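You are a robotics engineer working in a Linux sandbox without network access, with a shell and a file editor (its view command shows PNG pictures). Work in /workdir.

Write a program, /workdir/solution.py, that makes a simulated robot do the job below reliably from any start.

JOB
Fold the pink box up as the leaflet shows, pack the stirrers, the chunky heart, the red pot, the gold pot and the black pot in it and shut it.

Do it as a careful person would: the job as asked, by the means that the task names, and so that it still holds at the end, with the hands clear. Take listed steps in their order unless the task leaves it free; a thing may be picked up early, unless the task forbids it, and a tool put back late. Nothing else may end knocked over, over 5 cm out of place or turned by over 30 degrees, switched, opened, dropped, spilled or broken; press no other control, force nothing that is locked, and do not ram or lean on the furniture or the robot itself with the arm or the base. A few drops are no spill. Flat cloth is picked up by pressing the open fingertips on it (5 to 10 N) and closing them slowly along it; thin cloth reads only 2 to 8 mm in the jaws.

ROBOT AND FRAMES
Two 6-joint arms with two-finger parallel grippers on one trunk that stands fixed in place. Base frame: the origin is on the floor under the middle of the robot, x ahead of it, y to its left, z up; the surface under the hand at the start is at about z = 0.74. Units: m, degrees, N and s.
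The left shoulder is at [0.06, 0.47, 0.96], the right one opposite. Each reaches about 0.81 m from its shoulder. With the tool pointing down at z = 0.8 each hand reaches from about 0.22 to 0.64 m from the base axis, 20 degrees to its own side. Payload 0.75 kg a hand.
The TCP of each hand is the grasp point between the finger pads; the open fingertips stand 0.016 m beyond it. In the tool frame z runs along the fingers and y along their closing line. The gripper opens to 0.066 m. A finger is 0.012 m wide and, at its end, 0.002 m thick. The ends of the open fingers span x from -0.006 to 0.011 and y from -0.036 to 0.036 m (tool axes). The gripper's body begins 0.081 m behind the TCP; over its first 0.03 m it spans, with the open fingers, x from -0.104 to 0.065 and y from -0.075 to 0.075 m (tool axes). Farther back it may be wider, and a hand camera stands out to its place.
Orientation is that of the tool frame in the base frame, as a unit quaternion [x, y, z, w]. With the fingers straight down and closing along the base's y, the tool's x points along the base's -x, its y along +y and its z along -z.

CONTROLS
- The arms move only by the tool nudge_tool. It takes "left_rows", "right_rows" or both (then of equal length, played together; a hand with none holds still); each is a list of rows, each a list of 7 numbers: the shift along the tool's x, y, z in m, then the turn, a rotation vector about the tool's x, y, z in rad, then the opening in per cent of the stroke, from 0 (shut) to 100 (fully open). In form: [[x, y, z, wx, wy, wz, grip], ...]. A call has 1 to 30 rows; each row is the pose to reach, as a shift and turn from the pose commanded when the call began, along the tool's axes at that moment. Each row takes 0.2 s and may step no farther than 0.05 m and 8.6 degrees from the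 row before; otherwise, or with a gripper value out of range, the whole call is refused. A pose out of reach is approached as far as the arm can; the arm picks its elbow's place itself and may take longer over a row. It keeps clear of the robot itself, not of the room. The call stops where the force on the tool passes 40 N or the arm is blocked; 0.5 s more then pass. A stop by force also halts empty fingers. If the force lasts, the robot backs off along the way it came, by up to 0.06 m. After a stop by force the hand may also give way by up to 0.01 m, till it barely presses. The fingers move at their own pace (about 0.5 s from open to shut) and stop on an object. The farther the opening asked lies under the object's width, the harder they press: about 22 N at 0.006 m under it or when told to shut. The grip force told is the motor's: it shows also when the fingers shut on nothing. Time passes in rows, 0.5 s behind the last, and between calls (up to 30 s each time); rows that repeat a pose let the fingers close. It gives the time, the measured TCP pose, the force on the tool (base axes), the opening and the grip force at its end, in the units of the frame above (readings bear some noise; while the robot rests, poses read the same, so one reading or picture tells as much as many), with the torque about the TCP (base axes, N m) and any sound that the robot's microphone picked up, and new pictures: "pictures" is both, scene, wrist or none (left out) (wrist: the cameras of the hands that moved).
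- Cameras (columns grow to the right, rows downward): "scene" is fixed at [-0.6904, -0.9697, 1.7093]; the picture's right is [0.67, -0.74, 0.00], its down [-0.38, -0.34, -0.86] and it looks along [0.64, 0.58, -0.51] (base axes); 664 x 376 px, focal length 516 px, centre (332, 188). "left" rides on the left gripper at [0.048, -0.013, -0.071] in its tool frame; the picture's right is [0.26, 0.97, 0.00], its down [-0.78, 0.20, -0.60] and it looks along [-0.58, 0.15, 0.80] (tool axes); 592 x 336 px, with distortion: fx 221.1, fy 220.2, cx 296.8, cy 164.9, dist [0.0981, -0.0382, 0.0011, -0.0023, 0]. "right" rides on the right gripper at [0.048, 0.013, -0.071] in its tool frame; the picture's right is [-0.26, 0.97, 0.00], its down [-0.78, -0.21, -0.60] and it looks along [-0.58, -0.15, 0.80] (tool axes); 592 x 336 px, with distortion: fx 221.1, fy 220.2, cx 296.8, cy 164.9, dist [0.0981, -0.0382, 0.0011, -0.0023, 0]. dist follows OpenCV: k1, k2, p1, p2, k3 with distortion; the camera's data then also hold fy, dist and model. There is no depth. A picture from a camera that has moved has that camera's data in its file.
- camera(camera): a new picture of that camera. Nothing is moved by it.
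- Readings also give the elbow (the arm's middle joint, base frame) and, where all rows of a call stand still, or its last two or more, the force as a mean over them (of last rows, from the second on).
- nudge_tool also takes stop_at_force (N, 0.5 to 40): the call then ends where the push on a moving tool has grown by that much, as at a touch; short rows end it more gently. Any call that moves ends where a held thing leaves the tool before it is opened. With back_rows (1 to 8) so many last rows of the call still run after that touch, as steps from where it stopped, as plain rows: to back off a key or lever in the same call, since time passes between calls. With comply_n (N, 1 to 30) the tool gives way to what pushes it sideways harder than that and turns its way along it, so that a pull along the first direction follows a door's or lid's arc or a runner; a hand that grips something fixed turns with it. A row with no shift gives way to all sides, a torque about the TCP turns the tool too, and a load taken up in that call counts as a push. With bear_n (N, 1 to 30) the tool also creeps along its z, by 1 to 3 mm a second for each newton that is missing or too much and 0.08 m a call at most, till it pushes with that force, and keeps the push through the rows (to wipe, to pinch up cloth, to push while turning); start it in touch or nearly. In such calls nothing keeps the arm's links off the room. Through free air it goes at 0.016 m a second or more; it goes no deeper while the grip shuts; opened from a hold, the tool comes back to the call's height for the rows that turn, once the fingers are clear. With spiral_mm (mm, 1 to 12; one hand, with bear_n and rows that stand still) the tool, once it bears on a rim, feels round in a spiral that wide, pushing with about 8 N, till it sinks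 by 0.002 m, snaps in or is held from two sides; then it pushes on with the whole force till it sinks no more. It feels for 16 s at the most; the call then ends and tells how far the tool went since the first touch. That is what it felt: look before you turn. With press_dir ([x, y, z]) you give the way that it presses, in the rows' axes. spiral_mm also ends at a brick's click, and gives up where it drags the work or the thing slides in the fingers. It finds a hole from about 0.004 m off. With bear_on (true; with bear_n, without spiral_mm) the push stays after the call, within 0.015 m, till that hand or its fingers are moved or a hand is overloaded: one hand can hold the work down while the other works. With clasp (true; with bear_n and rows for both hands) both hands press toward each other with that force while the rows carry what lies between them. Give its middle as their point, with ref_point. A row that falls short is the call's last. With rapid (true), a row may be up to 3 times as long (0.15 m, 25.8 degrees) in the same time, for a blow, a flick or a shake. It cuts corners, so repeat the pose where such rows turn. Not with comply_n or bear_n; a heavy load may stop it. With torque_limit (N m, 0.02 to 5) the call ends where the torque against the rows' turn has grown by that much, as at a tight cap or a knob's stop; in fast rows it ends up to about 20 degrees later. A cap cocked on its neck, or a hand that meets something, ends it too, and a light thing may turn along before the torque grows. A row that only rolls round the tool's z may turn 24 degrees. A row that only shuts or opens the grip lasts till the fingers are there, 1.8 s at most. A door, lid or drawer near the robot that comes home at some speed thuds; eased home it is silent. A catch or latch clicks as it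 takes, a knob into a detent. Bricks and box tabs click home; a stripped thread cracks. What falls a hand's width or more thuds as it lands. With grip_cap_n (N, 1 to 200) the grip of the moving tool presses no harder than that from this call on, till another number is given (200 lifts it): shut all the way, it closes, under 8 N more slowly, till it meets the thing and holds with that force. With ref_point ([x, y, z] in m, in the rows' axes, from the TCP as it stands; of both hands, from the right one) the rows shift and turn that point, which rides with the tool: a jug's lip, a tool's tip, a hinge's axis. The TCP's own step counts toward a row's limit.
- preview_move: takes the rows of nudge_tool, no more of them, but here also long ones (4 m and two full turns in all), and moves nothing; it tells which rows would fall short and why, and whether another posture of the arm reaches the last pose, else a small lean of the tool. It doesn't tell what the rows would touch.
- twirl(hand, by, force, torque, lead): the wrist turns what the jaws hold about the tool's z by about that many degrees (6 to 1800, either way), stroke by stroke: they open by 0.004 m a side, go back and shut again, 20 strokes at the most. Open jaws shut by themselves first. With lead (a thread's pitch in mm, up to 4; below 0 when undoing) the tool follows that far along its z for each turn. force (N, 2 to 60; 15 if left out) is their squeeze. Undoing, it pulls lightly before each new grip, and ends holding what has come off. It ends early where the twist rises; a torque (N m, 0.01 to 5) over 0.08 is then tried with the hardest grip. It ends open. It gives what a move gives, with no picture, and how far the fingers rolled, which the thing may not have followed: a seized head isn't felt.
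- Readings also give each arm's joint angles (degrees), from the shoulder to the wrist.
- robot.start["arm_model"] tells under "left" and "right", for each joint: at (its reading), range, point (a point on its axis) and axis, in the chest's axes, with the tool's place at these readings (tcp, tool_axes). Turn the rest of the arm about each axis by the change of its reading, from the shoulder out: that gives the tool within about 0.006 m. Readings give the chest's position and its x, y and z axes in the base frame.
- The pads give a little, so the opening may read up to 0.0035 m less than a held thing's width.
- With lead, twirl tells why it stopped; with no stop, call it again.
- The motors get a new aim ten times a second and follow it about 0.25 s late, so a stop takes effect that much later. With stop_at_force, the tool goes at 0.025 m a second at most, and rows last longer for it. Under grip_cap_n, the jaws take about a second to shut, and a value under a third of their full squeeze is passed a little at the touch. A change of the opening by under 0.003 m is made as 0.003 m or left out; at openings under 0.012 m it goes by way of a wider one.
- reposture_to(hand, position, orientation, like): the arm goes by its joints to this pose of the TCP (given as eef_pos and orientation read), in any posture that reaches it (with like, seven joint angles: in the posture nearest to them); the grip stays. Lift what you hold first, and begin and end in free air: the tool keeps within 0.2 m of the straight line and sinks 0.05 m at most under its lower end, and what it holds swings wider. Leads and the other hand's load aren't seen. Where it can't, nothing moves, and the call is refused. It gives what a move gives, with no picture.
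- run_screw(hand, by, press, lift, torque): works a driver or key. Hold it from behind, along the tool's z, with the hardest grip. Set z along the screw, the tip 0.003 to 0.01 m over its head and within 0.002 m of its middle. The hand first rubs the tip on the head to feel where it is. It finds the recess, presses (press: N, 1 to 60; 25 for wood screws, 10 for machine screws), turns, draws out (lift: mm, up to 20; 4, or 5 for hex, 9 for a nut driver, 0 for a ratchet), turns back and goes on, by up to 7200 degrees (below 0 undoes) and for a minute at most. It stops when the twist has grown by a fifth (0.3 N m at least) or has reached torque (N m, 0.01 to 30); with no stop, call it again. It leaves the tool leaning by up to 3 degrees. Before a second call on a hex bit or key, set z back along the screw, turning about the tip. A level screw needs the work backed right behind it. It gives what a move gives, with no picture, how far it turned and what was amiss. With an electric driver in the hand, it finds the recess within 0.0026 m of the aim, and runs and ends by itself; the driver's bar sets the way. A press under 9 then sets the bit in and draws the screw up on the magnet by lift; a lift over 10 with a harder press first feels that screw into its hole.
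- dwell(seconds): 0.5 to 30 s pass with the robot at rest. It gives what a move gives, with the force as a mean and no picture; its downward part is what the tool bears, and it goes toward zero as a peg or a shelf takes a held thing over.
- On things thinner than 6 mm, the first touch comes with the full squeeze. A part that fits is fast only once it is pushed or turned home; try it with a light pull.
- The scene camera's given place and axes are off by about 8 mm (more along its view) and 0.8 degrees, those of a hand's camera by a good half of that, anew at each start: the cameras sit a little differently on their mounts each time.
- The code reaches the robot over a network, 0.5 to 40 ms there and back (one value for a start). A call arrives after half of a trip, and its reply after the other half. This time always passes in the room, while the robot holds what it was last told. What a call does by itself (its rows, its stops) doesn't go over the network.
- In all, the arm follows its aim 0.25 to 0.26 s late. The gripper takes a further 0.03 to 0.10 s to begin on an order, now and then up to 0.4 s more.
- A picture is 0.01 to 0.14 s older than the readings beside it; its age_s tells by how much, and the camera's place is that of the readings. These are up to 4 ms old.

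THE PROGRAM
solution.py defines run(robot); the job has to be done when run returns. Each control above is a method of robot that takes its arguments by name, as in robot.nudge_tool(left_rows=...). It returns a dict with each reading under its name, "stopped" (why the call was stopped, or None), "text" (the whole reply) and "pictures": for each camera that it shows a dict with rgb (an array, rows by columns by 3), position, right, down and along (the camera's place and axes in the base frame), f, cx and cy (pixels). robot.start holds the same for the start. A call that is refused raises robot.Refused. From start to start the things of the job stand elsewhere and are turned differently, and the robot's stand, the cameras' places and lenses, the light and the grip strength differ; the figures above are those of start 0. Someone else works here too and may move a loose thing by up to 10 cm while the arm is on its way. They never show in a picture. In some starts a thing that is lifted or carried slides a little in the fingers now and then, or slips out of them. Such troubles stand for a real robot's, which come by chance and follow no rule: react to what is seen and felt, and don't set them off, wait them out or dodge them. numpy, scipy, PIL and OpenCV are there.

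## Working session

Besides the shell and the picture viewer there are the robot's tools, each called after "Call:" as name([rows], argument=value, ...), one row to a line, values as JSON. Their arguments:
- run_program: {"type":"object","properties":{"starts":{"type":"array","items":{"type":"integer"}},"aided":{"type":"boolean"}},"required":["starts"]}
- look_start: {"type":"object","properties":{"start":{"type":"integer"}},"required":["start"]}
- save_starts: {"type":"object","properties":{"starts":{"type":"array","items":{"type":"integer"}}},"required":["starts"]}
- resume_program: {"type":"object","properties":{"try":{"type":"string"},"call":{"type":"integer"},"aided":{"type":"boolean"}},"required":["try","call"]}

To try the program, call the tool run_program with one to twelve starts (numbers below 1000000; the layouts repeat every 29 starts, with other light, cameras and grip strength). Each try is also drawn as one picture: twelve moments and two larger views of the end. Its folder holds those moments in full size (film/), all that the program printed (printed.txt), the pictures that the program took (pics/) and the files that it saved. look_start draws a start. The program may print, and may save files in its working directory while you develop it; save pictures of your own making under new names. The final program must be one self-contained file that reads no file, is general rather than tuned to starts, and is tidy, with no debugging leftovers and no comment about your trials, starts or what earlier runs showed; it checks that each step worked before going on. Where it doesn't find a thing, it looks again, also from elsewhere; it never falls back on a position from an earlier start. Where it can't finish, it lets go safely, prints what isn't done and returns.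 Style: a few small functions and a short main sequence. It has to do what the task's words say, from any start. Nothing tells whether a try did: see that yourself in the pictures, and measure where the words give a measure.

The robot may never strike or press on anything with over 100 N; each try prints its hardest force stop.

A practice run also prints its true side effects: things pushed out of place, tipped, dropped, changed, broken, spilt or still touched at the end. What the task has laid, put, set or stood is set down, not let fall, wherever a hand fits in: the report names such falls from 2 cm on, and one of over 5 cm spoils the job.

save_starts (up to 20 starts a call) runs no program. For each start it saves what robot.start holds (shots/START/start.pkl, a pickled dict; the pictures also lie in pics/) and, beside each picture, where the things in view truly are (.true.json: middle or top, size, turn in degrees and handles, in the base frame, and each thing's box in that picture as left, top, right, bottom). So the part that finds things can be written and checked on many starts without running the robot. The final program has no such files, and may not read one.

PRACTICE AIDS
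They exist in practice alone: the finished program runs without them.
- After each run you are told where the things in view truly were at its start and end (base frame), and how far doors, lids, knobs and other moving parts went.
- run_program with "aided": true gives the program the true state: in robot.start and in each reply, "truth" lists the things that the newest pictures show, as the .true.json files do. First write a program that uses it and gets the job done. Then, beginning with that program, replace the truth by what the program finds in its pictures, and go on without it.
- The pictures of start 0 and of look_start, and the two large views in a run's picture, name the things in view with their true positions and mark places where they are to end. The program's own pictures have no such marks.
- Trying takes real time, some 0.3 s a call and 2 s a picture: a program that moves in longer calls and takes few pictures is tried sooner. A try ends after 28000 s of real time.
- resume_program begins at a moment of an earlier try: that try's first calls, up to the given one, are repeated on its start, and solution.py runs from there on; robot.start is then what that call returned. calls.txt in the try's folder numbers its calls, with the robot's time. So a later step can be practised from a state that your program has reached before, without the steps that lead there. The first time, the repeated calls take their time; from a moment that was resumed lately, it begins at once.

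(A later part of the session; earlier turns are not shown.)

View /workdir/tmp/m.png

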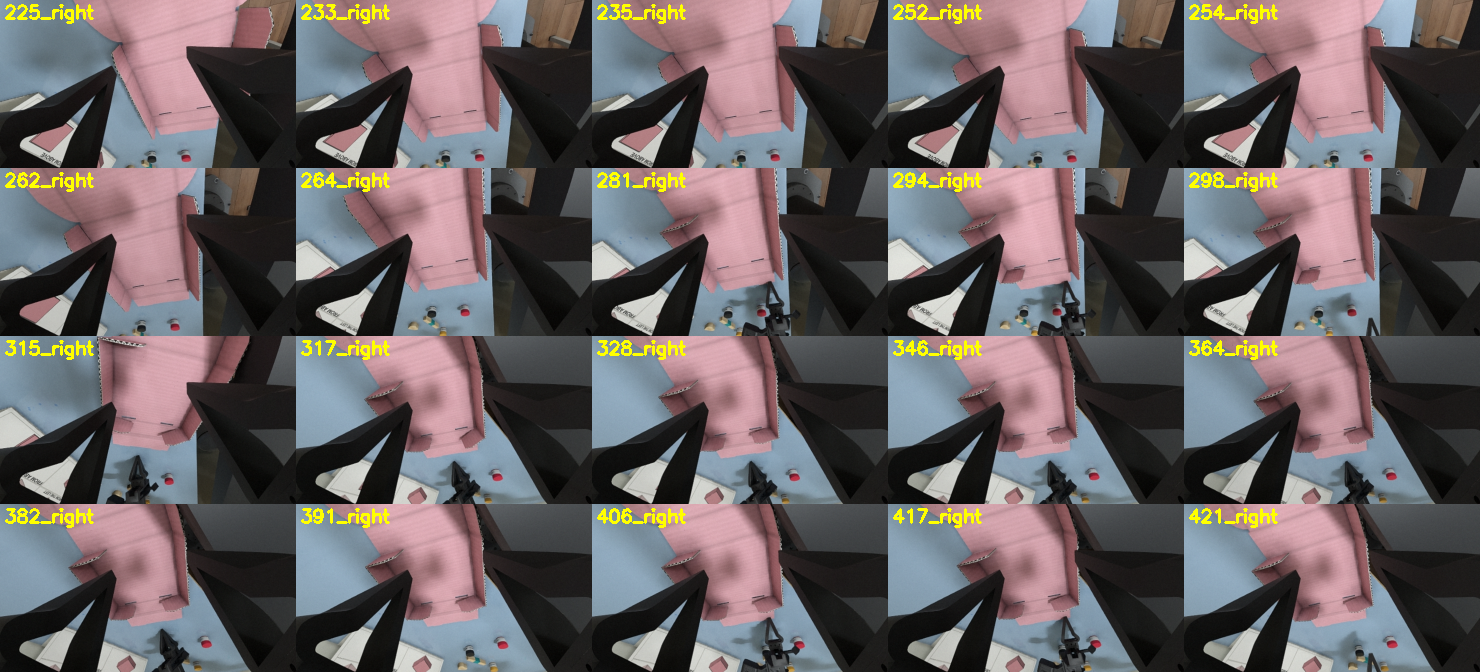

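```bash
cd /workdir && cat v3/3_fold.py && wc -l v3/*.py solution.py
```

```text
# ---------------------------------------------------------------------------------------------------- creasing flaps

# spots on each crease at which the right hand may stand astride it
STANCES = {"right side": [(0.0965, 0), (0.0965, 0.04), (0.0965, 0.07)], "left side": [(-0.0965, 0.04), (-0.0965, 0.07)],
           "right lid wing": [(0.0924, 0.22)], "left lid wing": [(-0.0924, 0.24)],
           "lid flap": [(0, 0.3005)], "wall top": [(0, -0.1444)]}


class Straddle:
    """The right hand astride a flap: one finger stands on the panel beside the crease, the other beyond the flap's edge."""

    def __init__(self, rig, frame, name):
        outward = PANELS[name].outward
        self.rig, self.arm, self.side = rig, rig.right, np.sign(outward @ (Y - X))
        self.width = 0.0494 if name == "wall top" else PANELS[name].width
        self.floor, self.inside, self.press = CARD, 0.009, 0
        stances = [frame @ pose(rz(np.arctan2(-outward[1], -outward[0])), [*spot, 0]) for spot in STANCES[name]]
        self.ease, self.frame = best([(self.room(T) - 0.06 * i, T) for i, T in enumerate(stances)])

    def at(self, lean, gap, height=0.0, further=0.0):
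        """The hand with its standing finger `inside` the crease, or a little further."""
        tip = [self.inside + further, 0, self.floor + height + 0.002 * np.sin(np.radians(max(lean, 0)))]
        return hand_at(self.frame, tip, slant(X, -lean), self.side * X, self.side * gap / 2)

    def room(self, stance):
        """How well, up to 1, a stance keeps the arm from being stretched and the hand from the robot's stand."""
        self.frame = stance
        poses = self.at(0, STROKE, 0.075), self.at(-2.5, STROKE), self.at(44, 0.045)
        elbow = min(self.arm.motors(T)[2] if self.arm.reaches(T) else -9 for T in poses)
        return min(1, (elbow - 0.35) / 0.35, (poses[0][0, 3] - 0.255) / 0.02)

    def most_lean(self):
        return next((lean for lean in range(44, 12, -4) if self.arm.reaches(self.at(lean, 0.02, further=0.004))), 12)

    def push(self, most=31):
        """The push of the standing finger, eased where the reading nears the robot's limit or has passed it."""
        self.press *= 0.8 if np.linalg.norm(self.arm.force) > most or "its limit" in self.rig.stopped else 1
        return -self.press * Z

    def seat(self, rest, press, inside):
        """Stands one finger on the panel and closes the other on the flap's edge; gives how far that stands out."""
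        rig, arm, lean = self.rig, self.arm, -2.5 if rest < 4 else -1.0
        span = self.width * np.cos(np.radians(rest))
        self.press, self.inside = press, min(inside, max(STROKE - span - 0.008, (STROKE - span) * 0.55))
        wide = min(STROKE, span + self.inside + 0.01)
        rig.swing(arm, self.at(lean, wide, 0.075), gap=wide)
        rig.go(arm, self.at(lean, wide, 0.012))
        rig.go(arm, self.at(lean, wide), speed=0.006, push=-5 * Z)
        self.floor = arm.tip(self.frame, self.side * wide / 2)[2]
        rig.go(arm, *[self.at(lean, wide)] * 2, push=-press * Z)
        gaps = np.linspace(wide, span + self.inside - 0.002, 4)[1:]
        rig.go(arm, *[self.at(lean, gap) for gap in gaps], gap=gaps, grip_cap_n=10)
        tru(rig, f"   seat floor {self.floor * 1e3:.1f} gap {arm.gap * 1e3:.1f}/{(span + self.inside) * 1e3:.1f} {arm.squeeze}")  # DEV
        return span

    def stroke(self, rest, top):
        """Rolls the hand about the standing finger, so that the other one lifts the flap's edge by friction."""
        rig, arm = self.rig, self.arm
        span = self.seat(rest, 25, 0.009)
        rig.go(arm, arm.aim, gap=span - 0.006)
        for lean in np.arange(12, min(top, self.most_lean()) + 1, 8):
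            rig.go(arm, self.at(lean, arm.gap, further=0.002), gap=arm.gap - 0.008, speed=0.006,
                   push=self.push(24 if lean == 12 else 31), grip_cap_n=11 - 0.13 * lean)
            if arm.squeeze < 1:
                break
        if arm.squeeze > 0.5:
            rig.wait(7)
        tru(rig, f"   stroke {lean} {arm.squeeze}")  # DEV
        self.leave(lean)

    def opening(self, angle, lean):
        """The gap at which the outer finger holds the flap at an angle, by its face or by its tip."""
        angle, lean = np.radians([angle, lean])
        rise, tilt = CARD / 2 + 0.002 * np.sin(lean), angle - lean
        face = self.width * np.cos(tilt) + CARD / 2 * np.sin(tilt) + self.inside * np.cos(lean) - rise * np.sin(lean)
        if angle <= np.pi / 2:
            return face
        return max(face, (CARD / 2 + self.inside * np.sin(angle) + rise * np.cos(angle)) / np.sin(tilt))

    def turn_over(self, rest, top):
        """Closes on a flap that is well up and rolls it over, then holds it till the crease has set."""
        self.seat(rest, 20, 0.04)
        top = min(top, 70 + 2600 * self.inside)
        upright = min(90, top - 10)
        angles = np.r_[np.linspace(rest, upright, 4)[1:], np.linspace(upright, top, 7)[1:]]
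        leans = np.interp(angles, [min(70, rest), 130], [-1, min(40, self.most_lean())])
        gaps = np.array([self.opening(*state) for state in zip(angles, leans)])
        for part in np.split(np.arange(9), [3, 5, 7]):
            self.rig.insist(self.arm, *[self.at(leans[i], gaps[i]) for i in part], gap=gaps[part] - 0.0015, speed=0.005,
                            push=self.push(), grip_cap_n=14)
        self.rig.wait(9)
        tru(self.rig, f"   over {top:.0f} {self.arm.squeeze}")  # DEV
        self.leave(leans[-1])

    def leave(self, lean):
        """Opens the hand fully, so that the flap springs back clear of it, and takes it up."""
        rig, arm = self.rig, self.arm
        rig.go(arm, *[self.at(lean, arm.gap)] * 2, gap=arm.gap, push=-8 * Z)
        rig.go(arm, self.at(0.3 * lean, STROKE, 0.002), gap=[STROKE], speed=0.008, push=0 * Z)
        rig.go(arm, self.at(0, STROKE, 0.08))


def crease(rig, box, name, goal, top):
    """Bends a flap, as far as `top` degrees, until it springs back to no less than the goal."""
    rest, tipped = box.angles.get(name, 0), box.tipped()
    for slack in np.arange(-5, 6).clip(0):
        guesses = either(name, np.arange(rest, max(0.7 * top, rest + 1), 15))
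        frame = box.look(rig.right, CREASE_VIEWS[name], *guesses)
        if box.in_glare(name, rest):
            box.look(rig.right, raised(CREASE_VIEWS[name], 0.13), *guesses)
        rest = box.angles[name]
        if rest >= goal - slack:
            return
        if box.tipped() != tipped:
            raise Trouble("the box has rocked over")
        if rest > 33:
            Straddle(rig, frame, name).turn_over(rest, top)
        else:
            Straddle(rig, frame, name).stroke(max(rest, 0), min(top, 44))
    raise Trouble(f"the {name} does not stay folded")


def handiest_wall(box):
    """The side whose wall is up and that lies best for the right hand."""
    return max(SIDE, key=lambda s: (box.angles.get(f"{SIDE[s]} side", 0) > 55, s * (box.place[0, 3] - 0.355)))


def slide_box(rig, box, x, y, tipped=False):
    """Slides the box, squared up, to a place by one of its raised side walls; gives its frame there.

    With its back wall up the box rests either on its base or, `tipped`, on its lid."""
    arm, goal = rig.right, flat(x, y, np.pi)
    for _ in range(4):
        back = box.angles.get("back wall")
        postures = [{"tipped": state, "back wall": back} for state in (False, True) if back]
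        frame = box.look(arm, CREASE_VIEWS[f"{SIDE[handiest_wall(box)]} side"], *postures)
        distance, turn = apart(box.place, goal)
        if distance < 0.008 and turn < 0.06 and box.tipped() == tipped:
            return frame
        s, before = handiest_wall(box), tray(box.angles)
        grip = hand_at(np.eye(4), [s * 0.0965, 0.03, 0.026], -Z, X)
        overhang = 0.051 * np.cos(np.radians(box.angles[f"{SIDE[s]} side"]))
        astride = frame @ before @ shifted(grip, s * X * max(overhang - 0.018, 0))
        rig.swing(arm, raised(astride, 0.07), gap=0.054)
        rig.go(arm, astride)
        rig.go(arm, frame @ before @ grip, gap=0, grip_cap_n=200)
        box.angles["tipped"] = tipped
        after = tray(box.angles)
        way = [blend(frame, goal @ inv(box.place) @ frame, t) @ blend(before, after, t) for t in (0.2, 0.4, 0.6, 0.8, 1, 1)]
        rig.go(arm, *[T @ grip for T in way], speed=0.015)
        box.place = laid_flat(arm.aim @ inv(after @ grip))
        rig.go(arm, arm.aim, gap=0.045)
        rig.go(arm, raised(arm.aim, 0.07))
    raise Trouble("the box does not slide to its place")


def pin(rig, arm, frame, spot, toward, lean, force):
    """Holds the box down with the fingertips."""
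    def at(height):
        return hand_at(frame, [*spot, height], slant(toward, lean), -Y)

    rig.swing(arm, at(0.1), gap=0)
    rig.go(arm, at(0.015))
    rig.go(arm, at(CARD), speed=0.006, push=-5 * Z)
    rig.go(arm, *[at(arm.tip(frame)[2])] * 2, push=-force * Z)


def unpin(rig, arm):
    rig.go(arm, raised(arm.aim, 0.003), push=0 * Z)
    rig.go(arm, raised(arm.aim @ pose(p=-0.06 * Z), 0.045))


# ---------------------------------------------------------------------------------------------------------- the tray

def raise_sides(rig, box):
    """Creases the side wall that is easier to get at, and the other one after sliding the box to a good place."""
    first = max(SIDE, key=lambda s: Straddle(rig, box.place, f"{SIDE[s]} side").ease)
    goals, tops, places = {1: 72, -1: 81}, {1: 127, -1: 142}, {1: 0.394, -1: 0.345}
    crease(rig, box, f"{SIDE[first]} side", 62, tops[first])
    for s in (-first, first):
        if box.angles.get(f"{SIDE[s]} side", 0) < goals[s]:
            slide_box(rig, box, places[s], -0.2)
            crease(rig, box, f"{SIDE[s]} side", goals[s], tops[s])
    slide_box(rig, box, 0.36, -0.2)


def swing_ear(rig, frame, s, t, leaning, rest, top=148):
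    """Pinches an ear from above, sets its leaning wall upright and swings it about its crease."""
    def at(angle, side, wall=88.0, height=0.028):
        root = [s * (0.0965 + 0.04 * np.cos(np.radians(wall))), t * 0.0832, 0]
        return hand_at(frame @ pose(rz(s * t * np.radians(angle)), root), [0, t * 0.034, height], -Z, side * X)

    arm = rig.right
    side = min((1, -1), key=lambda side: abs(arm.motors(arm.within_reach(at((rest + top) / 2, side)))[5]))
    rig.swing(arm, at(rest, side, leaning, 0.09), gap=0.034)
    rig.go(arm, at(rest, side, leaning))
    rig.go(arm, at(rest, side), gap=0, grip_cap_n=200)
    rig.go(arm, *[at(angle, side) for angle in np.linspace(rest, top, 13)], speed=0.012)
    rig.wait(8)
    rig.go(arm, *[at(angle, side) for angle in np.linspace(top, 0.6 * top, 5)[1:]])
    rig.go(arm, at(0.6 * top, side, leaning), gap=0.02)
    rig.go(arm, raised(arm.aim, 0.07))


def fold_ear(rig, box, frame, s, t):
    """Folds one ear in till it stays; gives the box's frame as last seen."""
    name = f"{SIDE[s]} {END[t]} ear"
    for _ in range(3):
        swing_ear(rig, frame, s, t, box.angles[f"{SIDE[s]} side"], box.angles.get(name, 0))
        box.angles[name] = 86
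        frame = box.look(rig.right, TRAY_VIEW, *either(name, (0, 30, 60, 86)))
        if box.angles[name] > 76:
            return frame
    raise Trouble(f"the {name} does not stay folded")


def fold_ears(rig, box):
    for s in (-1, 1):
        frame = box.look(rig.right, TRAY_VIEW)
        pin(rig, rig.left, frame, (-s * 0.075, -0.183), Y, 35, 12)
        for t in (-s, s):
            frame = fold_ear(rig, box, frame, s, t)
        unpin(rig, rig.left)
    rig.park(rig.left)


def lift_front(rig, frame):
    """The left hand slips a finger under the inner wall's lifted edge and pushes the front wall upright."""
    def through(*spots, **options):
        rig.go(rig.left, *[hand_at(frame, [0, y, z], slant(Y, 40), -Y, STROKE / 2) for y, z in spots], **options)

    through((-0.215, 0.1), (-0.215, 0.012), gap=STROKE)
    through((-0.208, 0.002), (-0.188, 0.002), speed=0.004)
    through((-0.178, 0.012), (-0.164, 0.025), (-0.14, 0.035), (-0.115, 0.038), (-0.1, 0.04), (-0.0845, 0.04), speed=0.003)
    rig.wait(8)
    tru(rig, "   front held")  # DEV
    through((-0.12, 0.04), (-0.19, 0.06), (-0.2, 0.13))


def raise_front(rig, box):
    for _ in range(3):
        crease(rig, box, "wall top", 9, 36)
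        pin(rig, rig.right, box.place, (0, 0.03), -Y, 25, 22)
        lift_front(rig, box.look(rig.left, FRONT_VIEW))
        unpin(rig, rig.right)
        rig.park(rig.left)
        box.look(rig.right, CREASE_VIEWS["wall top"], *either("front wall", (0, 20, 40, 55)))
        if box.angles["front wall"] > 35:
            return
    raise Trouble("the front wall does not stay up")


def hold_near_wall(rig, frame):
    """The right hand stands the near side wall up, as a stop for the front wall, and presses the box down by it."""
    grip = hand_at(frame @ pose(ry(np.radians(3)), [0.0965, 0, 0]), [0, 0.04, 0.022], slant(-Y, 8), -X)
    rig.swing(rig.right, raised(grip, 0.08), gap=0.054)
    rig.go(rig.right, grip)
    rig.go(rig.right, grip, gap=0, grip_cap_n=200)
    rig.press(rig.right, -15 * Z)


def astride_front(frame, inward, height, lean, gap):
    """The left hand with its leading fingertip inside the front crease and above the table, all in mm."""
    tilt = rx(np.radians(lean))
    return hand_at(frame, [-0.07, inward / 1000 - 0.0865, height / 1000], tilt @ slant(-X, 10), tilt @ -Y, -gap / 2000)


def roll_over(rig, frame, hooked):
    """The left hand's leading finger lays the inner wall over and down while the other one backs the front wall.

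    An inner wall that is `hooked` over already is taken from above. The hand ends pinching both walls; this tells
    whether they lie together."""
    def through(*steps, push=0, speed=0.003):
        for step in steps:
            rig.insist(arm, astride_front(frame, *step), gap=[step[3] / 1000], speed=speed, push=-push * Z)
        tru(rig, f"   roll {steps[-1][:2]} {(arm.tip(frame, -arm.gap / 2)[1:] * 1e3 + [86.5, 0]).round()} {arm.gap} {arm.squeeze} {arm.force}")  # DEV

    arm = rig.left
    if hooked:
        rig.swing(arm, astride_front(frame, -15, 140, 38, 66), gap=STROKE)
        through((-15, 78, 38, 66), (30, 76, 38, 66), (44, 72, 34, 58), speed=0.006)
    else:
        rig.swing(arm, astride_front(frame, -92, 140, 25, 60), gap=0.06)
        through((-92, 76, 25, 60), (-70, 76, 25, 60), (-45, 84, 25, 60), (-14, 94, 25, 60), speed=0.02)
        through((5, 94, 25, 60), (22, 88, 25, 60), (33, 76, 25, 60))
    through((35, 62, 25, 54), (34, 50, 25, 45), push=10)
    for push in (10, 16, 22):
        through((33, 34, 22, 40), (33, 33, 22, 40), push=push)
        if arm.tip(frame, -arm.gap / 2)[2] < 0.038:
            break
    through((31, 22, 14, 35), (26, 15, 8, 29), (15, 13, 0, 18), push=4)
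    for lift in (0, 3, 6):
        rig.insist(arm, astride_front(frame, 8, 13, 0, 9), rows=3, gap=0, grip_cap_n=200, push=lift * Z)
        rig.wait(4)
        tru(rig, f"   pinched {arm.gap} {arm.tip(frame)}")  # DEV
        if arm.gap < 0.011:
            return True
    return False


def seat_tabs(rig, pinch, top):
    """Under the right hand's press, the left hand's pinch slides the tabs over their slots and lets them drop in."""
    rig.insist(rig.left, pinch, rows=4, gap=0)
    for force in (8, 0, -6):
        rig.insist(rig.right, top, rows=4, push=-force * Z)
        if rig.left.gap < 0.0089:
            break
    rig.insist(rig.right, top, rows=4, push=-31 * Z)
    rig.insist(rig.left, pinch, rows=5, gap=0.014)


def press_tabs(rig, frame):
    """The right hand presses on the double wall's ridge, which it finds by how deep it sinks, till both tabs click."""
    def top(height):
        return hand_at(frame, [0.08, ridge, height], slant(-Y, 20) + slant(-X, 18) + Z, -X - 0.4 * Y)

    left, right = rig.arms
    pinch, ridge = left.aim, -0.0815
    rig.swing(right, top(0.08), gap=0)
    for _ in range(8):
        rig.insist(right, top(0.064), push=0 * Z)
        rig.insist(left, pinch, rows=3, gap=0.013, push=0 * Z)
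        st(rig, frame, "loose")  # DEV
        for force in (4, 16, 30):
            rig.insist(right, top(0.055), rows=4, push=-force * Z)
        st(rig, frame, "pressed")  # DEV
        _, y, z = right.tip(frame)
        if z < 0.048:
            rig.insist(right, raised(right.tool(), 0.068 - z), push=0 * Z)
        else:
            seat_tabs(rig, pinch, top(0.055))
            st(rig, frame, "open")  # DEV
            if rig.clicks >= 2:
                rig.insist(left, pinch, gap=0.02)
                rig.insist(right, top(0.053), rows=4, push=-33 * Z)
                st(rig, frame, "free")  # DEV
                break
        if z < 0.0535:
            ridge += -0.0025 if y > ridge + 0.006 else 0.002
    unpin(rig, right)


def roll_inner_wall(rig, box):
    closed = {"front wall": 90, "wall top": 92, "inner wall": 87, "left side": 90, "right side": 90}
    sprung = [{"front wall": 53, "wall top": top, "inner wall": inner, "left side": 77, "right side": 77}
              for top, inner in ((15, 0), (40, 12), (45, 35), (40, 65))]
    for _ in range(3):
        frame = slide_box(rig, box, 0.386, -0.075)
        hold_near_wall(rig, frame)
        hooked = box.angles["wall top"] + box.angles.get("inner wall", 0) > 45
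        pinched = roll_over(rig, box.look(rig.left, FRONT_VIEW, {"right side": 87}), hooked)
        rig.go(rig.right, rig.right.aim, gap=0.04, push=0 * Z)
        rig.go(rig.right, raised(rig.right.aim, 0.1))
        if pinched:
            press_tabs(rig, frame)
        rig.go(rig.left, rig.left.aim, gap=0.05)
        rig.park(rig.left)
        box.look(rig.right, CREASE_VIEWS["wall top"], closed, *sprung)
        if rig.clicks >= 2 and box.angles["front wall"] > 82:
            box.angles.update(closed)
            return
    raise Trouble("the inner wall's tabs do not click home")


# ----------------------------------------------------------------------------------------- the back wall and the lid

def on_lid(back, lid, along, out=0.0, flap=None):
    """The point (Y, z) on the lid or its flap, `out` beyond its middle plane, for the given angles of the creases."""
    lengths = np.array([0.0512, along] if flap is None else [0.0512, 0.1628, along])
    a = np.radians(np.cumsum([back, lid, flap][:len(lengths)]))
    return 0.0865 + lengths @ np.cos(a) + out * np.sin(a[-1]), CARD / 2 + lengths @ np.sin(a) - out * np.cos(a[-1])


def lift_lid(rig, frame):
    """The right hand slips a finger under the flap's lifted edge and raises the lid till the back wall is upright."""
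    def at(y, z, lean=52):
        return hand_at(frame, [0, y, z], slant(-Y, lean), -Y, -STROKE / 2)

    def under(back, lid):
        return at(*on_lid(back, lid, 0.15, CARD / 2), min(52, 66 - 0.45 * back))

    arm = rig.right
    rig.swing(arm, at(0.365, 0.08), gap=STROKE)
    rig.go(arm, at(0.365, 0.014))
    rig.go(arm, at(0.35, 0.007), at(0.33, 0.007), speed=0.004)
    sl(rig, frame)  # DEV
    rig.go(arm, at(0.305, 0.02), under(4, 10), under(14, 12), speed=0.003)
    sl(rig, frame)  # DEV
    rig.go(arm, *[under(back, 12) for back in np.linspace(20, 90, 8)], speed=0.008)
    sl(rig, frame)  # DEV
    rig.wait(8)
    rig.go(arm, under(78, 6), under(62, 2), under(46, 0), under(30, 0), speed=0.012)
    rig.go(arm, at(0.33, 0.13), at(0.36, 0.22, 45))


def raise_back(rig, box):
    for _ in range(4):
        flap = box.angles.get("lid flap", 0)
        box.look(rig.right, LID_VIEW, *[{"back wall": back, "lid flap": flap} for back in range(0, 50, 7)])
        if box.angles["back wall"] > 30:
            return
        crease(rig, box, "lid flap", 20, 44)
        pin(rig, rig.left, box.place, (-0.025, -0.015), Y - 0.4 * X, 27, 22)
        lift_lid(rig, box.look(rig.right, CREASE_VIEWS["lid flap"]))
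        box.angles["back wall"] = 37
        unpin(rig, rig.left)
        rig.park(rig.left)
    raise Trouble("the back wall does not stay up")


def crease_lid(rig, box):
    """Creases the lid's wings and flap with the box tipped onto its lid, so that the table backs it."""
    slide_box(rig, box, 0.386, -0.075, tipped=True)
    crease(rig, box, "left lid wing", 87, 152)
    slide_box(rig, box, 0.404, -0.08, tipped=True)
    crease(rig, box, "right lid wing", 87, 152)
    crease(rig, box, "lid flap", 50, 103)
    slide_box(rig, box, 0.372, -0.07)
    for name in ("left lid wing", "right lid wing"):
        box.look(rig.right, LID_VIEW, *either(name, (0, 45, 88)))
        if box.angles[name] < 75:
            raise Trouble(f"the {name} has not stayed folded")
    rig.park(rig.right)


   422 v3/1_arms.py
   478 v3/2_see.py
   425 v3/3_fold.py
   238 v3/4_pack.py
   142 v3/5_shut.py
    70 v3/dev.py
   114 v3/devrun.py
    11 v3/e_drop.py
    14 v3/e_peek.py
     2 v3/e_text.py
     5 v3/e_wing.py
  1679 solution.py
  3600 total
```

```bash
cd /workdir && cat v3/1_arms.py && cat b3.sh && cat v3/devrun.py
```

```text
"""Folds the pink box, packs five things in it and shuts it.

Both arms are first calibrated on the flat blank. From then on a model of the box is fitted to the hand cameras'
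pictures before and after each step, and a step that has not worked is done again.

The box's frame lies on the table under the middle of its base, with X toward its right side and Y toward its lid.
"""
from contextlib import suppress

import cv2
import numpy as np
from scipy import ndimage
from scipy.spatial import cKDTree
from scipy.spatial.transform import Rotation

TABLE = 0.74
X, Y, Z = np.eye(3)


class Trouble(Exception):
    """A step cannot be carried out."""


# ---------------------------------------------------------------------------------------------------------- geometry

def unit(v):
    return np.asarray(v, float) / np.linalg.norm(v)


def rotmat(v):
    return cv2.Rodrigues(np.asarray(v, float))[0]


def rotvec(R):
    return Rotation.from_matrix(R).as_rotvec()


def rx(angle):
    return rotmat(angle * X)


def ry(angle):
    return rotmat(angle * Y)


def rz(angle):
    return rotmat(angle * Z)


def pose(R=np.eye(3), p=(0, 0, 0)):
    T = np.eye(4)
    T[:3, :3], T[:3, 3] = R, p
    return T


def inv(T):
    return pose(T[:3, :3].T, -T[:3, :3].T @ T[:3, 3])


def apply(T, pts):
    return np.asarray(pts, float) @ T[:3, :3].T + T[:3, 3]


def twist(x):
    return pose(rotmat(x[:3]), x[3:6])


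def shifted(T, shift):
    return pose(T[:3, :3], T[:3, 3] + shift)


def raised(T, height):
    return shifted(T, height * Z)


def flat(x, y, yaw):
    """A place on the table."""
    return pose(rz(yaw), [x, y, TABLE])


def laid_flat(T):
    return flat(T[0, 3], T[1, 3], np.arctan2(T[1, 0], T[0, 0]))


def slid(T, x):
    """The place after a shift and a turn in its own plane."""
    return T @ pose(rz(x[2]), [x[0], x[1], 0])


def blend(A, B, t):
    return pose(A[:3, :3] @ rotmat(t * rotvec(A[:3, :3].T @ B[:3, :3])), A[:3, 3] + t * (B[:3, 3] - A[:3, 3]))


def apart(A, B):
    """The distance and the angle between two poses."""
    return np.linalg.norm(A[:3, 3] - B[:3, 3]), np.linalg.norm(rotvec(A[:3, :3].T @ B[:3, :3]))


def subdivide(ways, step, turn):
    """Marks (leg, fraction) that cut lists of poses into steps of at most the given length and turn."""
    marks = []
    for i, legs in enumerate(zip(*[zip(way, way[1:]) for way in ways])):
        count = int(max(max(d / step, a / turn) for d, a in (apart(*leg) for leg in legs))) + 1
        marks += [(i, (k + 1) / count) for k in range(count)]
    return marks


def along_lines(lines, spacing):
    """Points spread over line segments, with the segments' directions."""
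    pts, directions = [], []
    for a, b in lines:
        count = int(np.linalg.norm(b - a) / spacing) - 1
        pts += [a + (b - a) * (i + 1) / (count + 1) for i in range(count)]
        directions += [unit(b - a)] * count
    return np.array(pts), np.array(directions)


def solve(residuals, spread, scale, start, rounds=5):
    """Robust least squares with a normal prior of the given spread around zero."""
    x = np.array(start, float)
    for _ in range(rounds):
        r = residuals(x)
        J = np.column_stack([(residuals(x + 1e-3 * step) - r) * 1e3 for step in np.diag(spread)])
        z = x / spread
        for _ in range(6):
            w = 0.25 / (scale**2 + (r + J @ (z - x / spread))**2)
            z = np.linalg.solve(J.T @ (w[:, None] * J) + np.eye(len(x)), J.T @ (w * (J @ (x / spread) - r)))
        settled, x = np.abs(z - x / spread).max() < 0.02, z * spread
        if settled:
            break
    return x


# -------------------------------------------------------------------------------------------------------- kinematics

SIGN = {"left": -1.0, "right": 1.0}
SHOULDER = {hand: np.array([0.06, -0.47 * sign, 0.96]) for hand, sign in SIGN.items()}
UPPER, UPPER_LEAN, FORE, HAND = np.hypot(0.0594, 0.3), np.arctan2(0.0594, 0.3), 0.3, 0.2
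TOOL_AXES = np.array([[0, 0, 1.0], [0, 1, 0], [-1, 0, 0]])
LIMITS = np.radians([[-175, 175], [-104, 70], [2, 178], [-168, 168], [-105, 126], [-168, 168]])
COMPLIANCE = np.array([0.007, 0.0038, 0.0044, 0.025, 0.027, 0.05])
FRICTION = np.radians([0.27, 0.53, 0.46, 0.15, 0.15, 0.3])
STROKE = 0.066
TIP = np.array([0.004, 0.0, 0.016])


def fk(hand, q):
    s = SIGN[hand]
    R = rz(s * q[0])
    elbow = SHOULDER[hand] + R @ ry(q[1] + UPPER_LEAN)[:, 2] * UPPER
    R = R @ ry(q[1] + q[2] - np.pi / 2)
    wrist = elbow + R[:, 0] * FORE
    R = R @ rx(s * q[3]) @ ry(q[4]) @ rx(s * q[5])
    return pose(R @ TOOL_AXES, wrist + R[:, 0] * HAND)


def ik(hand, T):
    """The joint angles for a pose of the tool, or None where it is too far away."""
    s, wrist = SIGN[hand], T[:3, 3] - HAND * T[:3, 2] - SHOULDER[hand]
    d = np.linalg.norm(wrist)
    if d > UPPER + FORE - 1e-4:
        return None
    yaw, line = np.arctan2(wrist[1], wrist[0]), np.arctan2(np.hypot(wrist[0], wrist[1]), wrist[2])
    upper = line - np.arccos((UPPER**2 + d * d - FORE**2) / (2 * UPPER * d)) - UPPER_LEAN
    fore = line + np.arccos((FORE**2 + d * d - UPPER**2) / (2 * FORE * d))
    M = (rz(yaw) @ ry(fore - np.pi / 2)).T @ T[:3, :3] @ TOOL_AXES.T
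    roll, pitch, spin = np.arctan2(M[1, 0], -M[2, 0]), np.arccos(np.clip(M[0, 0], -1, 1)), np.arctan2(M[0, 1], M[0, 2])
    return np.array([s * yaw, upper, fore - upper, s * roll, pitch, s * spin])


def levers(q):
    """How far the upper arm, the forearm and the hand stand out from the vertical."""
    fore = np.sin(q[1] + q[2])
    return np.sin(q[1] + UPPER_LEAN), fore, fore * np.cos(q[4]) + np.cos(q[1] + q[2]) * np.sin(q[4]) * np.cos(q[3])


def droop(q):
    """How far the soft joints hang below their command."""
    upper, fore, hand = levers(q)
    wrist = fore * np.cos(q[3]) * np.cos(q[4]) + np.cos(q[1] + q[2]) * np.sin(q[4])
    return np.radians([0, 0.78 * upper + 0.62 * fore + 0.18 * hand, 0.69 * fore,
                       -0.7 * fore * np.sin(q[4]) * np.sin(q[3]), 0.33 * wrist, 0])


def give(hand, q, force):
    """How far the command has to lead the joints for the fingertips to push with a force."""
    if not force.any():
        return 0.0
    tip = apply(fk(hand, q), TIP)
    return COMPLIANCE * [(apply(fk(hand, q + 1e-6 * e), TIP) - tip) @ force * 1e6 for e in np.eye(6)]


def true_joints(q, error):
    """Where the joints truly stand at a reading, given their offsets and the sag of the links."""
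    upper, fore, hand = levers(q)
    return q + error[:6] + [0, error[6] * (0.5 * upper + 0.5 * fore - 0.8), error[7] * (fore - 0.9), 0, error[8] * hand, 0]


def camera_pose(pic):
    u, _, vt = np.linalg.svd(np.column_stack([pic["right"], pic["down"], pic["along"]]))
    return pose(u @ vt, pic["position"])


# -------------------------------------------------------------------------------------------------------- hand poses

def down(yaw, pitch=0.0, roll=0.0):
    """The hand pointing down and facing the azimuth `yaw`; `pitch` tilts its fingers that way."""
    return rz(np.radians(yaw)) @ ry(-np.radians(pitch)) @ rx(np.radians(roll)) @ np.diag([-1.0, 1, -1])


def slant(toward, degrees):
    """Down, leaning so that the tip goes toward a level direction."""
    a = np.radians(degrees)
    return np.sin(a) * unit([toward[0], toward[1], 0]) - np.cos(a) * Z


def hand_at(frame, tip, pointing, closing, offset=0.0):
    """The tool's pose that puts a fingertip, `offset` along the closing line from the middle, on a point of a frame."""
    z = unit(pointing)
    y = unit(closing - z * np.dot(closing, z))
    R = np.column_stack([np.cross(y, z), y, z])
    return frame @ pose(R, np.asarray(tip, float) - R @ (TIP + offset * Y))


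PARK = {"left": pose(down(-45), [0.3, 0.27, 0.98]), "right": pose(down(45), [0.3, -0.3, 1.0])}


# -------------------------------------------------------------------------------------------------------------- arms

class Arm:
    """One arm: its calibration, its last reading, the true pose that it aims at and the command that was sent for it.

    `error` holds six joint offsets, three sags and the six errors of the camera's mount; `balance` its colour gains."""

    def __init__(self, hand, start):
        self.hand, self.error, self.balance = hand, np.zeros(15), np.ones(3)
        self.grip, self.push = STROKE, np.zeros(3)
        self.note(start)
        self.reset()
        self.mount = inv(self.read) @ camera_pose(start["pictures"][hand])

    def note(self, reply):
        turn = Rotation.from_quat(reply[f"{self.hand}_orientation"]).as_matrix()
        self.read = pose(turn, reply[f"{self.hand}_eef_pos"])
        self.q = np.radians(np.delete(reply[f"{self.hand}_joint angles"], 2))
        self.gap, self.squeeze = reply[f"{self.hand}_finger_gap"], reply[f"{self.hand}_gripper_force"]
        self.force = np.array(reply[f"{self.hand}_contact_force"])

    def reset(self):
        """Takes the last reading for the aim and for a guess at the command."""
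        self.aim, self.aim_q, self.lead = self.tool(), self.q, np.zeros(6)
        self.command, self.in_step = self.read, False

    def correction(self, q, error):
        return fk(self.hand, true_joints(q, error)) @ inv(fk(self.hand, q))

    def tool(self):
        return self.correction(self.q, self.error) @ self.read

    def tip(self, frame, offset=0.0):
        return apply(inv(frame) @ self.tool(), TIP + offset * Y)

    def motors(self, T):
        """The readings at which the tool truly has a pose, or None."""
        q = ik(self.hand, T)
        return q if q is None else 2 * q - self.error[:6] - true_joints(q - self.error[:6], self.error)

    def reaches(self, T, margin=0.04, elbow=0.3):
        q = self.motors(T)
        if q is None:
            return False
        return bool(np.all((q > LIMITS[:, 0] + margin) & (q < LIMITS[:, 1] - margin)) and q[2] > elbow and q[4] > 0.12)

    def at_ease(self, T):
        return self.reaches(T, elbow=0.52)

    def within_reach(self, T):
        """The pose, drawn back toward the shoulder till the arm reaches it with ease."""
        for _ in range(40):
            if self.at_ease(T):
                break
            T = shifted(T, 0.01 * unit((SHOULDER[self.hand] - T[:3, 3]) * [1, 1, 0]))
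        return T

    def must_reach(self, path):
        if not all(self.reaches(T, 0.0) for T in path):
            raise Trouble(f"the {self.hand} arm does not reach {path[-1][:3, 3].round(3)}")

    def way_to(self, T):
        """Poses on the way to a pose, with the wrist rolling the way that its stop allows."""
        self.must_reach([T])
        roll = SIGN[self.hand] * (self.motors(T)[5] - self.aim_q[5])
        return [blend(self.aim @ pose(rz(roll)), T, t) @ pose(rz(roll * (t - 1))) for t in np.linspace(0, 1, 9)[1:]]

    def commands(self, path, push):
        """The commands for a path of true poses, leading each joint by its friction and its load."""
        commands, before = [], self.push
        self.push = before if push is None else np.array(push, float)
        for i, T in enumerate(path):
            q = self.motors(T)
            self.lead = np.clip(self.lead + (q - self.aim_q) / np.radians(0.15), -1, 1)
            self.aim, self.aim_q = T, q
            force = before + (self.push - before) * (i + 1) / len(path)
            commands.append(fk(self.hand, q + self.lead * FRICTION - droop(q) + give(self.hand, q, force)))
        return commands

    def rows(self, plan):
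        """The rows of one call for a list of (command, opening)."""
        steps = [(inv(self.command) @ T, np.clip(100 * gap / STROKE, 0, 100)) for T, gap in plan]
        self.command, self.grip = plan[-1]
        return [np.r_[step[:3, 3], rotvec(step[:3, :3]), opening].tolist() for step, opening in steps]


class Rig:
    """The robot with both arms."""

    def __init__(self, robot):
        self.robot, self.clicks, self.stopped = robot, 0, ""
        self.left, self.right = self.arms = [Arm(hand, robot.start) for hand in SIGN]
        self.regain(self.arms)

    def call(self, name, **args):
        reply = getattr(self.robot, name)(**args)
        self.clicks += str(reply.get("heard")).count("click")
        for arm in self.arms:
            if f"{arm.hand}_eef_pos" in reply:
                arm.note(reply)
        return reply

    def look(self, arm):
        return View(self.call("camera", camera=arm.hand)["pictures"][arm.hand], arm)

    def hold(self, arm):
        """Commands the joints to stay where they are, which makes the command known; in a tight spot that is refused."""
        arm.reset()
        T = fk(arm.hand, arm.q - droop(arm.q))
        with suppress(self.robot.Refused):
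            self.call("reposture_to", hand=arm.hand, position=T[:3, 3].tolist(),
                      orientation=Rotation.from_matrix(T[:3, :3]).as_quat().tolist(),
                      like=np.degrees(np.insert(arm.q, 2, 0)).tolist())
            arm.command, arm.in_step = T, True

    def regain(self, halted, others=()):
        """Sets the commands anew after a stop. The halted hands cease to push, the others push again."""
        for arm in self.arms:
            if arm in halted or arm in others:
                self.hold(arm)
        for arm in halted:
            arm.push = np.zeros(3)
        for arm in others:
            if arm.push.any():
                self.press(arm, arm.push)

    def wait(self, seconds):
        stopped = self.call("dwell", seconds=seconds)["stopped"]
        if stopped:
            self.regain([arm for arm in self.arms if arm.hand in stopped], self.arms)

    def send(self, plans, **options):
        """Plays equally long lists of (command, opening), one for each arm; tells whether they ran to their end."""
        ways = {arm: [arm.command] + [T for T, _ in plan] for arm, plan in plans.items()}
        marks = subdivide(ways.values(), 0.048, 0.145)
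        self.stopped = ""
        for first in range(0, len(marks), 30):
            rows = {f"{arm.hand}_rows": arm.rows([(blend(ways[arm][i], plan[i][0], t), plan[i][1])
                                                  for i, t in marks[first:first + 30]]) for arm, plan in plans.items()}
            reply = self.call("nudge_tool", **rows, **options)
            if reply["stopped"] or "out of reach" in reply["text"]:
                self.regain(plans, self.arms if reply["stopped"] else ())
                self.stopped = reply["stopped"] or ""
                return False
        return True

    def move(self, paths, gaps=None, pushes=None, speed=0.03, **options):
        """Leads arms through equally long lists of true poses, at most `speed` metres a row.

        An arm's opening is one value or one for each pose; its push grows evenly to the given force."""
        ways = {arm: [arm.aim, *path] for arm, path in paths.items()}
        marks = subdivide(ways.values(), min(speed, 0.034), min(0.115, 8 * speed))
        paths, plans = {arm: [blend(way[i], way[i + 1], t) for i, t in marks] for arm, way in ways.items()}, {}
        for arm, path in paths.items():
            arm.must_reach(path)
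        for arm, path in paths.items():
            gap = (gaps or {}).get(arm, arm.grip)
            openings = [arm.grip, *gap] if np.ndim(gap) else [gap] * len(ways[arm])
            openings = np.interp([i + t for i, t in marks], range(len(openings)), openings)
            plans[arm] = list(zip(arm.commands(path, (pushes or {}).get(arm)), openings))
        return self.send(plans, **options)

    def go(self, arm, *poses, gap=None, push=None, **options):
        return self.move({arm: poses}, None if gap is None else {arm: gap}, {arm: push}, **options)

    def insist(self, arm, *poses, rows=1, **options):
        """Goes through poses, or stays at one for some rows, also if card that slides in the fingers ends the call."""
        for _ in range(5):
            self.go(arm, *poses * rows, **options)
            if "left the tool" not in self.stopped:
                return

    def swing(self, arm, T, **options):
        """Goes to a pose in free air; if the hand ends beside it, the command is set anew and it goes once more."""
        for _ in range(2):
            if not arm.in_step:
                self.hold(arm)
            self.go(arm, *arm.way_to(T), **options)
            SWINGS.append((self.robot.n, arm.hand, *apart(arm.tool(), T)))  # DEV
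            if apart(arm.tool(), T)[0] < 0.006:
                return
            log("OFF", self.robot.n, arm.hand, (arm.tool() - T)[:3, 3])  # DEV
            arm.in_step = False

    def press(self, arm, force):
        self.go(arm, arm.aim, arm.aim, push=force)

    def park(self, arm):
        """Takes a hand up and aside."""
        if apart(arm.aim, PARK[arm.hand])[0] > 0.05:
            if arm.aim[2, 3] < TABLE + 0.12:
                self.go(arm, arm.within_reach(raised(arm.aim, TABLE + 0.13 - arm.aim[2, 3])), push=0 * Z)
            self.swing(arm, PARK[arm.hand])


#!/bin/bash
# usage: b3.sh final | [EXP=file] b3.sh [until-step|-] [RUN(078s20) step]
cd /workdir
if [ "$1" = final ]; then cat v3/[1-5]_*.py | grep -v '# DEV$' > solution.py; python3 -m py_compile solution.py; cp solution.py tmp/final_$(date +%d%H%M).py; exit; fi
R=""; if [ -n "$2" ]; then R=/workdir/runs/${2/s/_start}; fi
{ cat v3/[1-5]_*.py v3/devrun.py; [ -n "$EXP" ] && cat v3/$EXP.py; echo "UNTIL='$1'"; if [ -n "$R" ]; then echo "RESUME='$R/state_$3.pkl'"; grep "SNAP $3" $R/log.txt >&2; else echo "RESUME=None"; fi; } > solution.py
python3 -m py_compile solution.py

# ---------------------------------------------------------------- DEV
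import os, traceback, time, pickle
LOGF = []
def log(*a):
    LOGF.append(" ".join(str(x) for x in a))
np.set_printoptions(precision=4, suppress=True, linewidth=200)
TRUTH = {}
class Proxy:
    def __init__(s, robot, n=0):
        s.robot, s.n, s.start, s.Refused, s.last, s.hist, s.short = robot, n, robot.start, robot.Refused, robot.start, [], 0
    def __getattr__(s, name):
        def f(**kw):
            s.n += 1
            r = s.last = getattr(s.robot, name)(**kw)
            TRUTH.update({x["name"].replace("pink box ", ""): x for x in r.get("truth") or []})
            if r.get("stopped"): log("STOP", s.n, r["stopped"][:90])
            if "out of reach" in r["text"]:
                s.short += 1; log("SHORT", s.n, [l[:150] for l in r["text"].split("\n") if "out of reach" in l])
            if r.get("heard"): log("HEARD", s.n, r["heard"])
            s.hist.append((s.n, name, {k: v for k, v in r.items() if k != "pictures"}))
            return r
        return f
def short(n): return "".join(w[0] for w in n.split()).upper()
LAST = {}
def changes():
    out = []
    for k, x in sorted(TRUTH.items()):
        if "now" in x and abs(x["now"] - LAST.get(k, 0)) > 2.5:
            LAST[k] = x["now"]; out.append(f"{short(k)}={x['now']:.0f}")
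    return " ".join(out)
def planar(T): return np.array([T[0, 3], T[1, 3], np.arctan2(T[1, 0], T[0, 0]) % (2 * np.pi)])
def tru(rig, tag="", minor=False):
    b = TRUTH.get("pink box")
    log(f"[{rig.robot.n}]", tag, changes(), f"t{b['tilt']}" if b and b["tilt"] else "")
MIDS = {"pink box": (0, 0), "right side": (122.2, 0), "left side": (-122.2, 0), "front wall": (0, -112), "back wall": (0, 112), "lid": (0, 219), "inner wall": (0, -169), "wall top": (0, -141),
        "right front ear": (122.9, -113), "left front ear": (-122.9, -113), "right back ear": (122.9, 113), "left back ear": (-122.9, 113)}
def true_box(rig):
    t = {x["name"].replace("pink box ", ""): x for x in rig.robot.last.get("truth") or []}
    b = t.get("pink box") or TRUTH.get("pink box")
    if b is None: return None
    ks = [k for k in MIDS if k in t and abs(t[k]["centre"][2] - 0.7412) < 0.002]
    if len(ks) < 3 or "lid" not in ks: return flat(*b["centre"][:2], np.radians(b["yaw"]))
    A = np.array([MIDS[k] for k in ks]) / 1e3; B = np.array([t[k]["centre"][:2] for k in ks])
    a, bb = (A - A.mean(0)) @ [1, 1j], (B - B.mean(0)) @ [1, 1j]
    yaw = np.angle((bb * a.conj()).sum())
    return flat(*(B.mean(0) - rz(yaw)[:2, :2] @ A.mean(0)), yaw)
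SHOTS, SWINGS = [], []
def keep(rig, v, tag, **more):
    SHOTS.append(dict(tag=tag, n=rig.robot.n, pic=v.pic, cam=v.camera(), truth=dict(TRUTH), box=true_box(rig), tools=[(a.tool(), a.gap) for a in rig.arms], hand=v.arm.hand if v.arm else "scene", **more))
def note(box, view, fit, guesses):
    rig = box.rig
    keep(rig, view, "box", place=box.place, angles=dict(box.angles), guesses=guesses)
    T = true_box(rig)
    e = "" if T is None else ((planar(fit.place) - planar(T)) * [1e3, 1e3, 57.3]).round().astype(int)
    bad = " ".join(f"{short(k)}:{a:.0f}/{TRUTH[k]['now']:.0f}" if k in TRUTH else f"{short(k)}:{a:.0f}" for k, a in fit.angles.items() if guesses and k in guesses[0] or k in TRUTH and abs(a - TRUTH[k]["now"]) > 6)
    changes()
    log(f"[{rig.robot.n}] #{len(SHOTS) - 1}{view.arm.hand[0] if view.arm else 's'} {fit.share:.2f}", (planar(fit.place) * [1e3, 1e3, 57.3]).round().astype(int), e, bad)
def noted(rig, view, thing, seen):
    keep(rig, view, "thing " + thing.name)
    out = []
    for t, (sc, T) in seen.items():
        x = TRUTH.get(t.name)
        if t is thing or sc > 0.66 and x and np.linalg.norm(T[:2, 3] - x["centre"][:2]) > 0.02:
            e = "" if x is None else (((T[:2, 3] - x["centre"][:2]) * 1e3).round().astype(int), x["tilt"])
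            out.append(f"{t.name[:4]} {sc:.2f} {(T[:2, 3] * 1e3).round().astype(int)} {e}".replace("array", ""))
    log(f"[{rig.robot.n}] #{len(SHOTS) - 1}", *out)
def snapshot(rig, box, name):
    robot, rig.robot = rig.robot, None
    pickle.dump((robot.n, rig, box, TRUTH), open(f"state_{name}.pkl", "wb"))
    rig.robot = robot
    log("== SNAP", name, robot.n)
def run(robot):
    import sys, types
    mod = sys.modules.setdefault(Arm.__module__, types.ModuleType(Arm.__module__))
    for k, v in list(globals().items()):
        if isinstance(v, type): setattr(mod, k, v)
    t0 = time.time()
    robot = Proxy(robot)
    try:
        names = [s.__name__ for s in STEPS]
        if RESUME:
            robot.n, rig, box, t = pickle.load(open(RESUME, "rb"))
            TRUTH.update(t); changes()
            rig.robot = robot
            for a in rig.arms: a.note(robot.start)
            rig.regain(rig.arms)
            first = names.index(RESUME.split("state_")[1][:-4])
        else:
            rig, first = Rig(robot), 0
            box = Box(rig, calibrate(rig))
        for step in STEPS[first:]:
            snapshot(rig, box, step.__name__)
            if step.__name__ == UNTIL: break
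            carry_out(step, rig, box)
        print("ended")
    except Exception:
        log(traceback.format_exc()[-900:]); print(traceback.format_exc()[-70:])
    log("real", round(time.time() - t0), "cpu", round(time.process_time()))
    open("log.txt", "w").write("\n".join(LOGF) + "\n")
    pickle.dump(SWINGS, open("swings.pkl", "wb")); pickle.dump(robot.hist, open("hist.pkl", "wb")); pickle.dump(SHOTS, open("shots.pkl", "wb"))
def st(rig, frame, tag):
    l, r = rig.arms
    if "wall top" not in TRUTH: return
    T = {k: TRUTH[k]["now"] for k in ("front wall", "wall top", "inner wall", "left side", "right side")}
    log(f"[{rig.robot.n}]", tag, " ".join(f"{short(k)}{v:.0f}" for k, v in T.items()), "t", TRUTH["pink box"]["tilt"], "L", (l.tip(frame) * 1e3).round(), round(l.gap * 1e3, 1), l.squeeze, "R", (r.tip(frame) * 1e3).round(1), r.force[2])

def end(rig, box): pass
STEPS.append(end)

def sl(rig, frame):
    r = rig.right
    T = {k: TRUTH[k]["now"] for k in ("back wall", "lid", "lid flap") if k in TRUTH}
    log(f"[{rig.robot.n}]", " ".join(f"{short(k)}{v:.0f}" for k, v in T.items()), "t", TRUTH["pink box"]["tilt"], "R", (r.tip(frame, -STROKE / 2) * 1e3).round(), r.force.round())
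```

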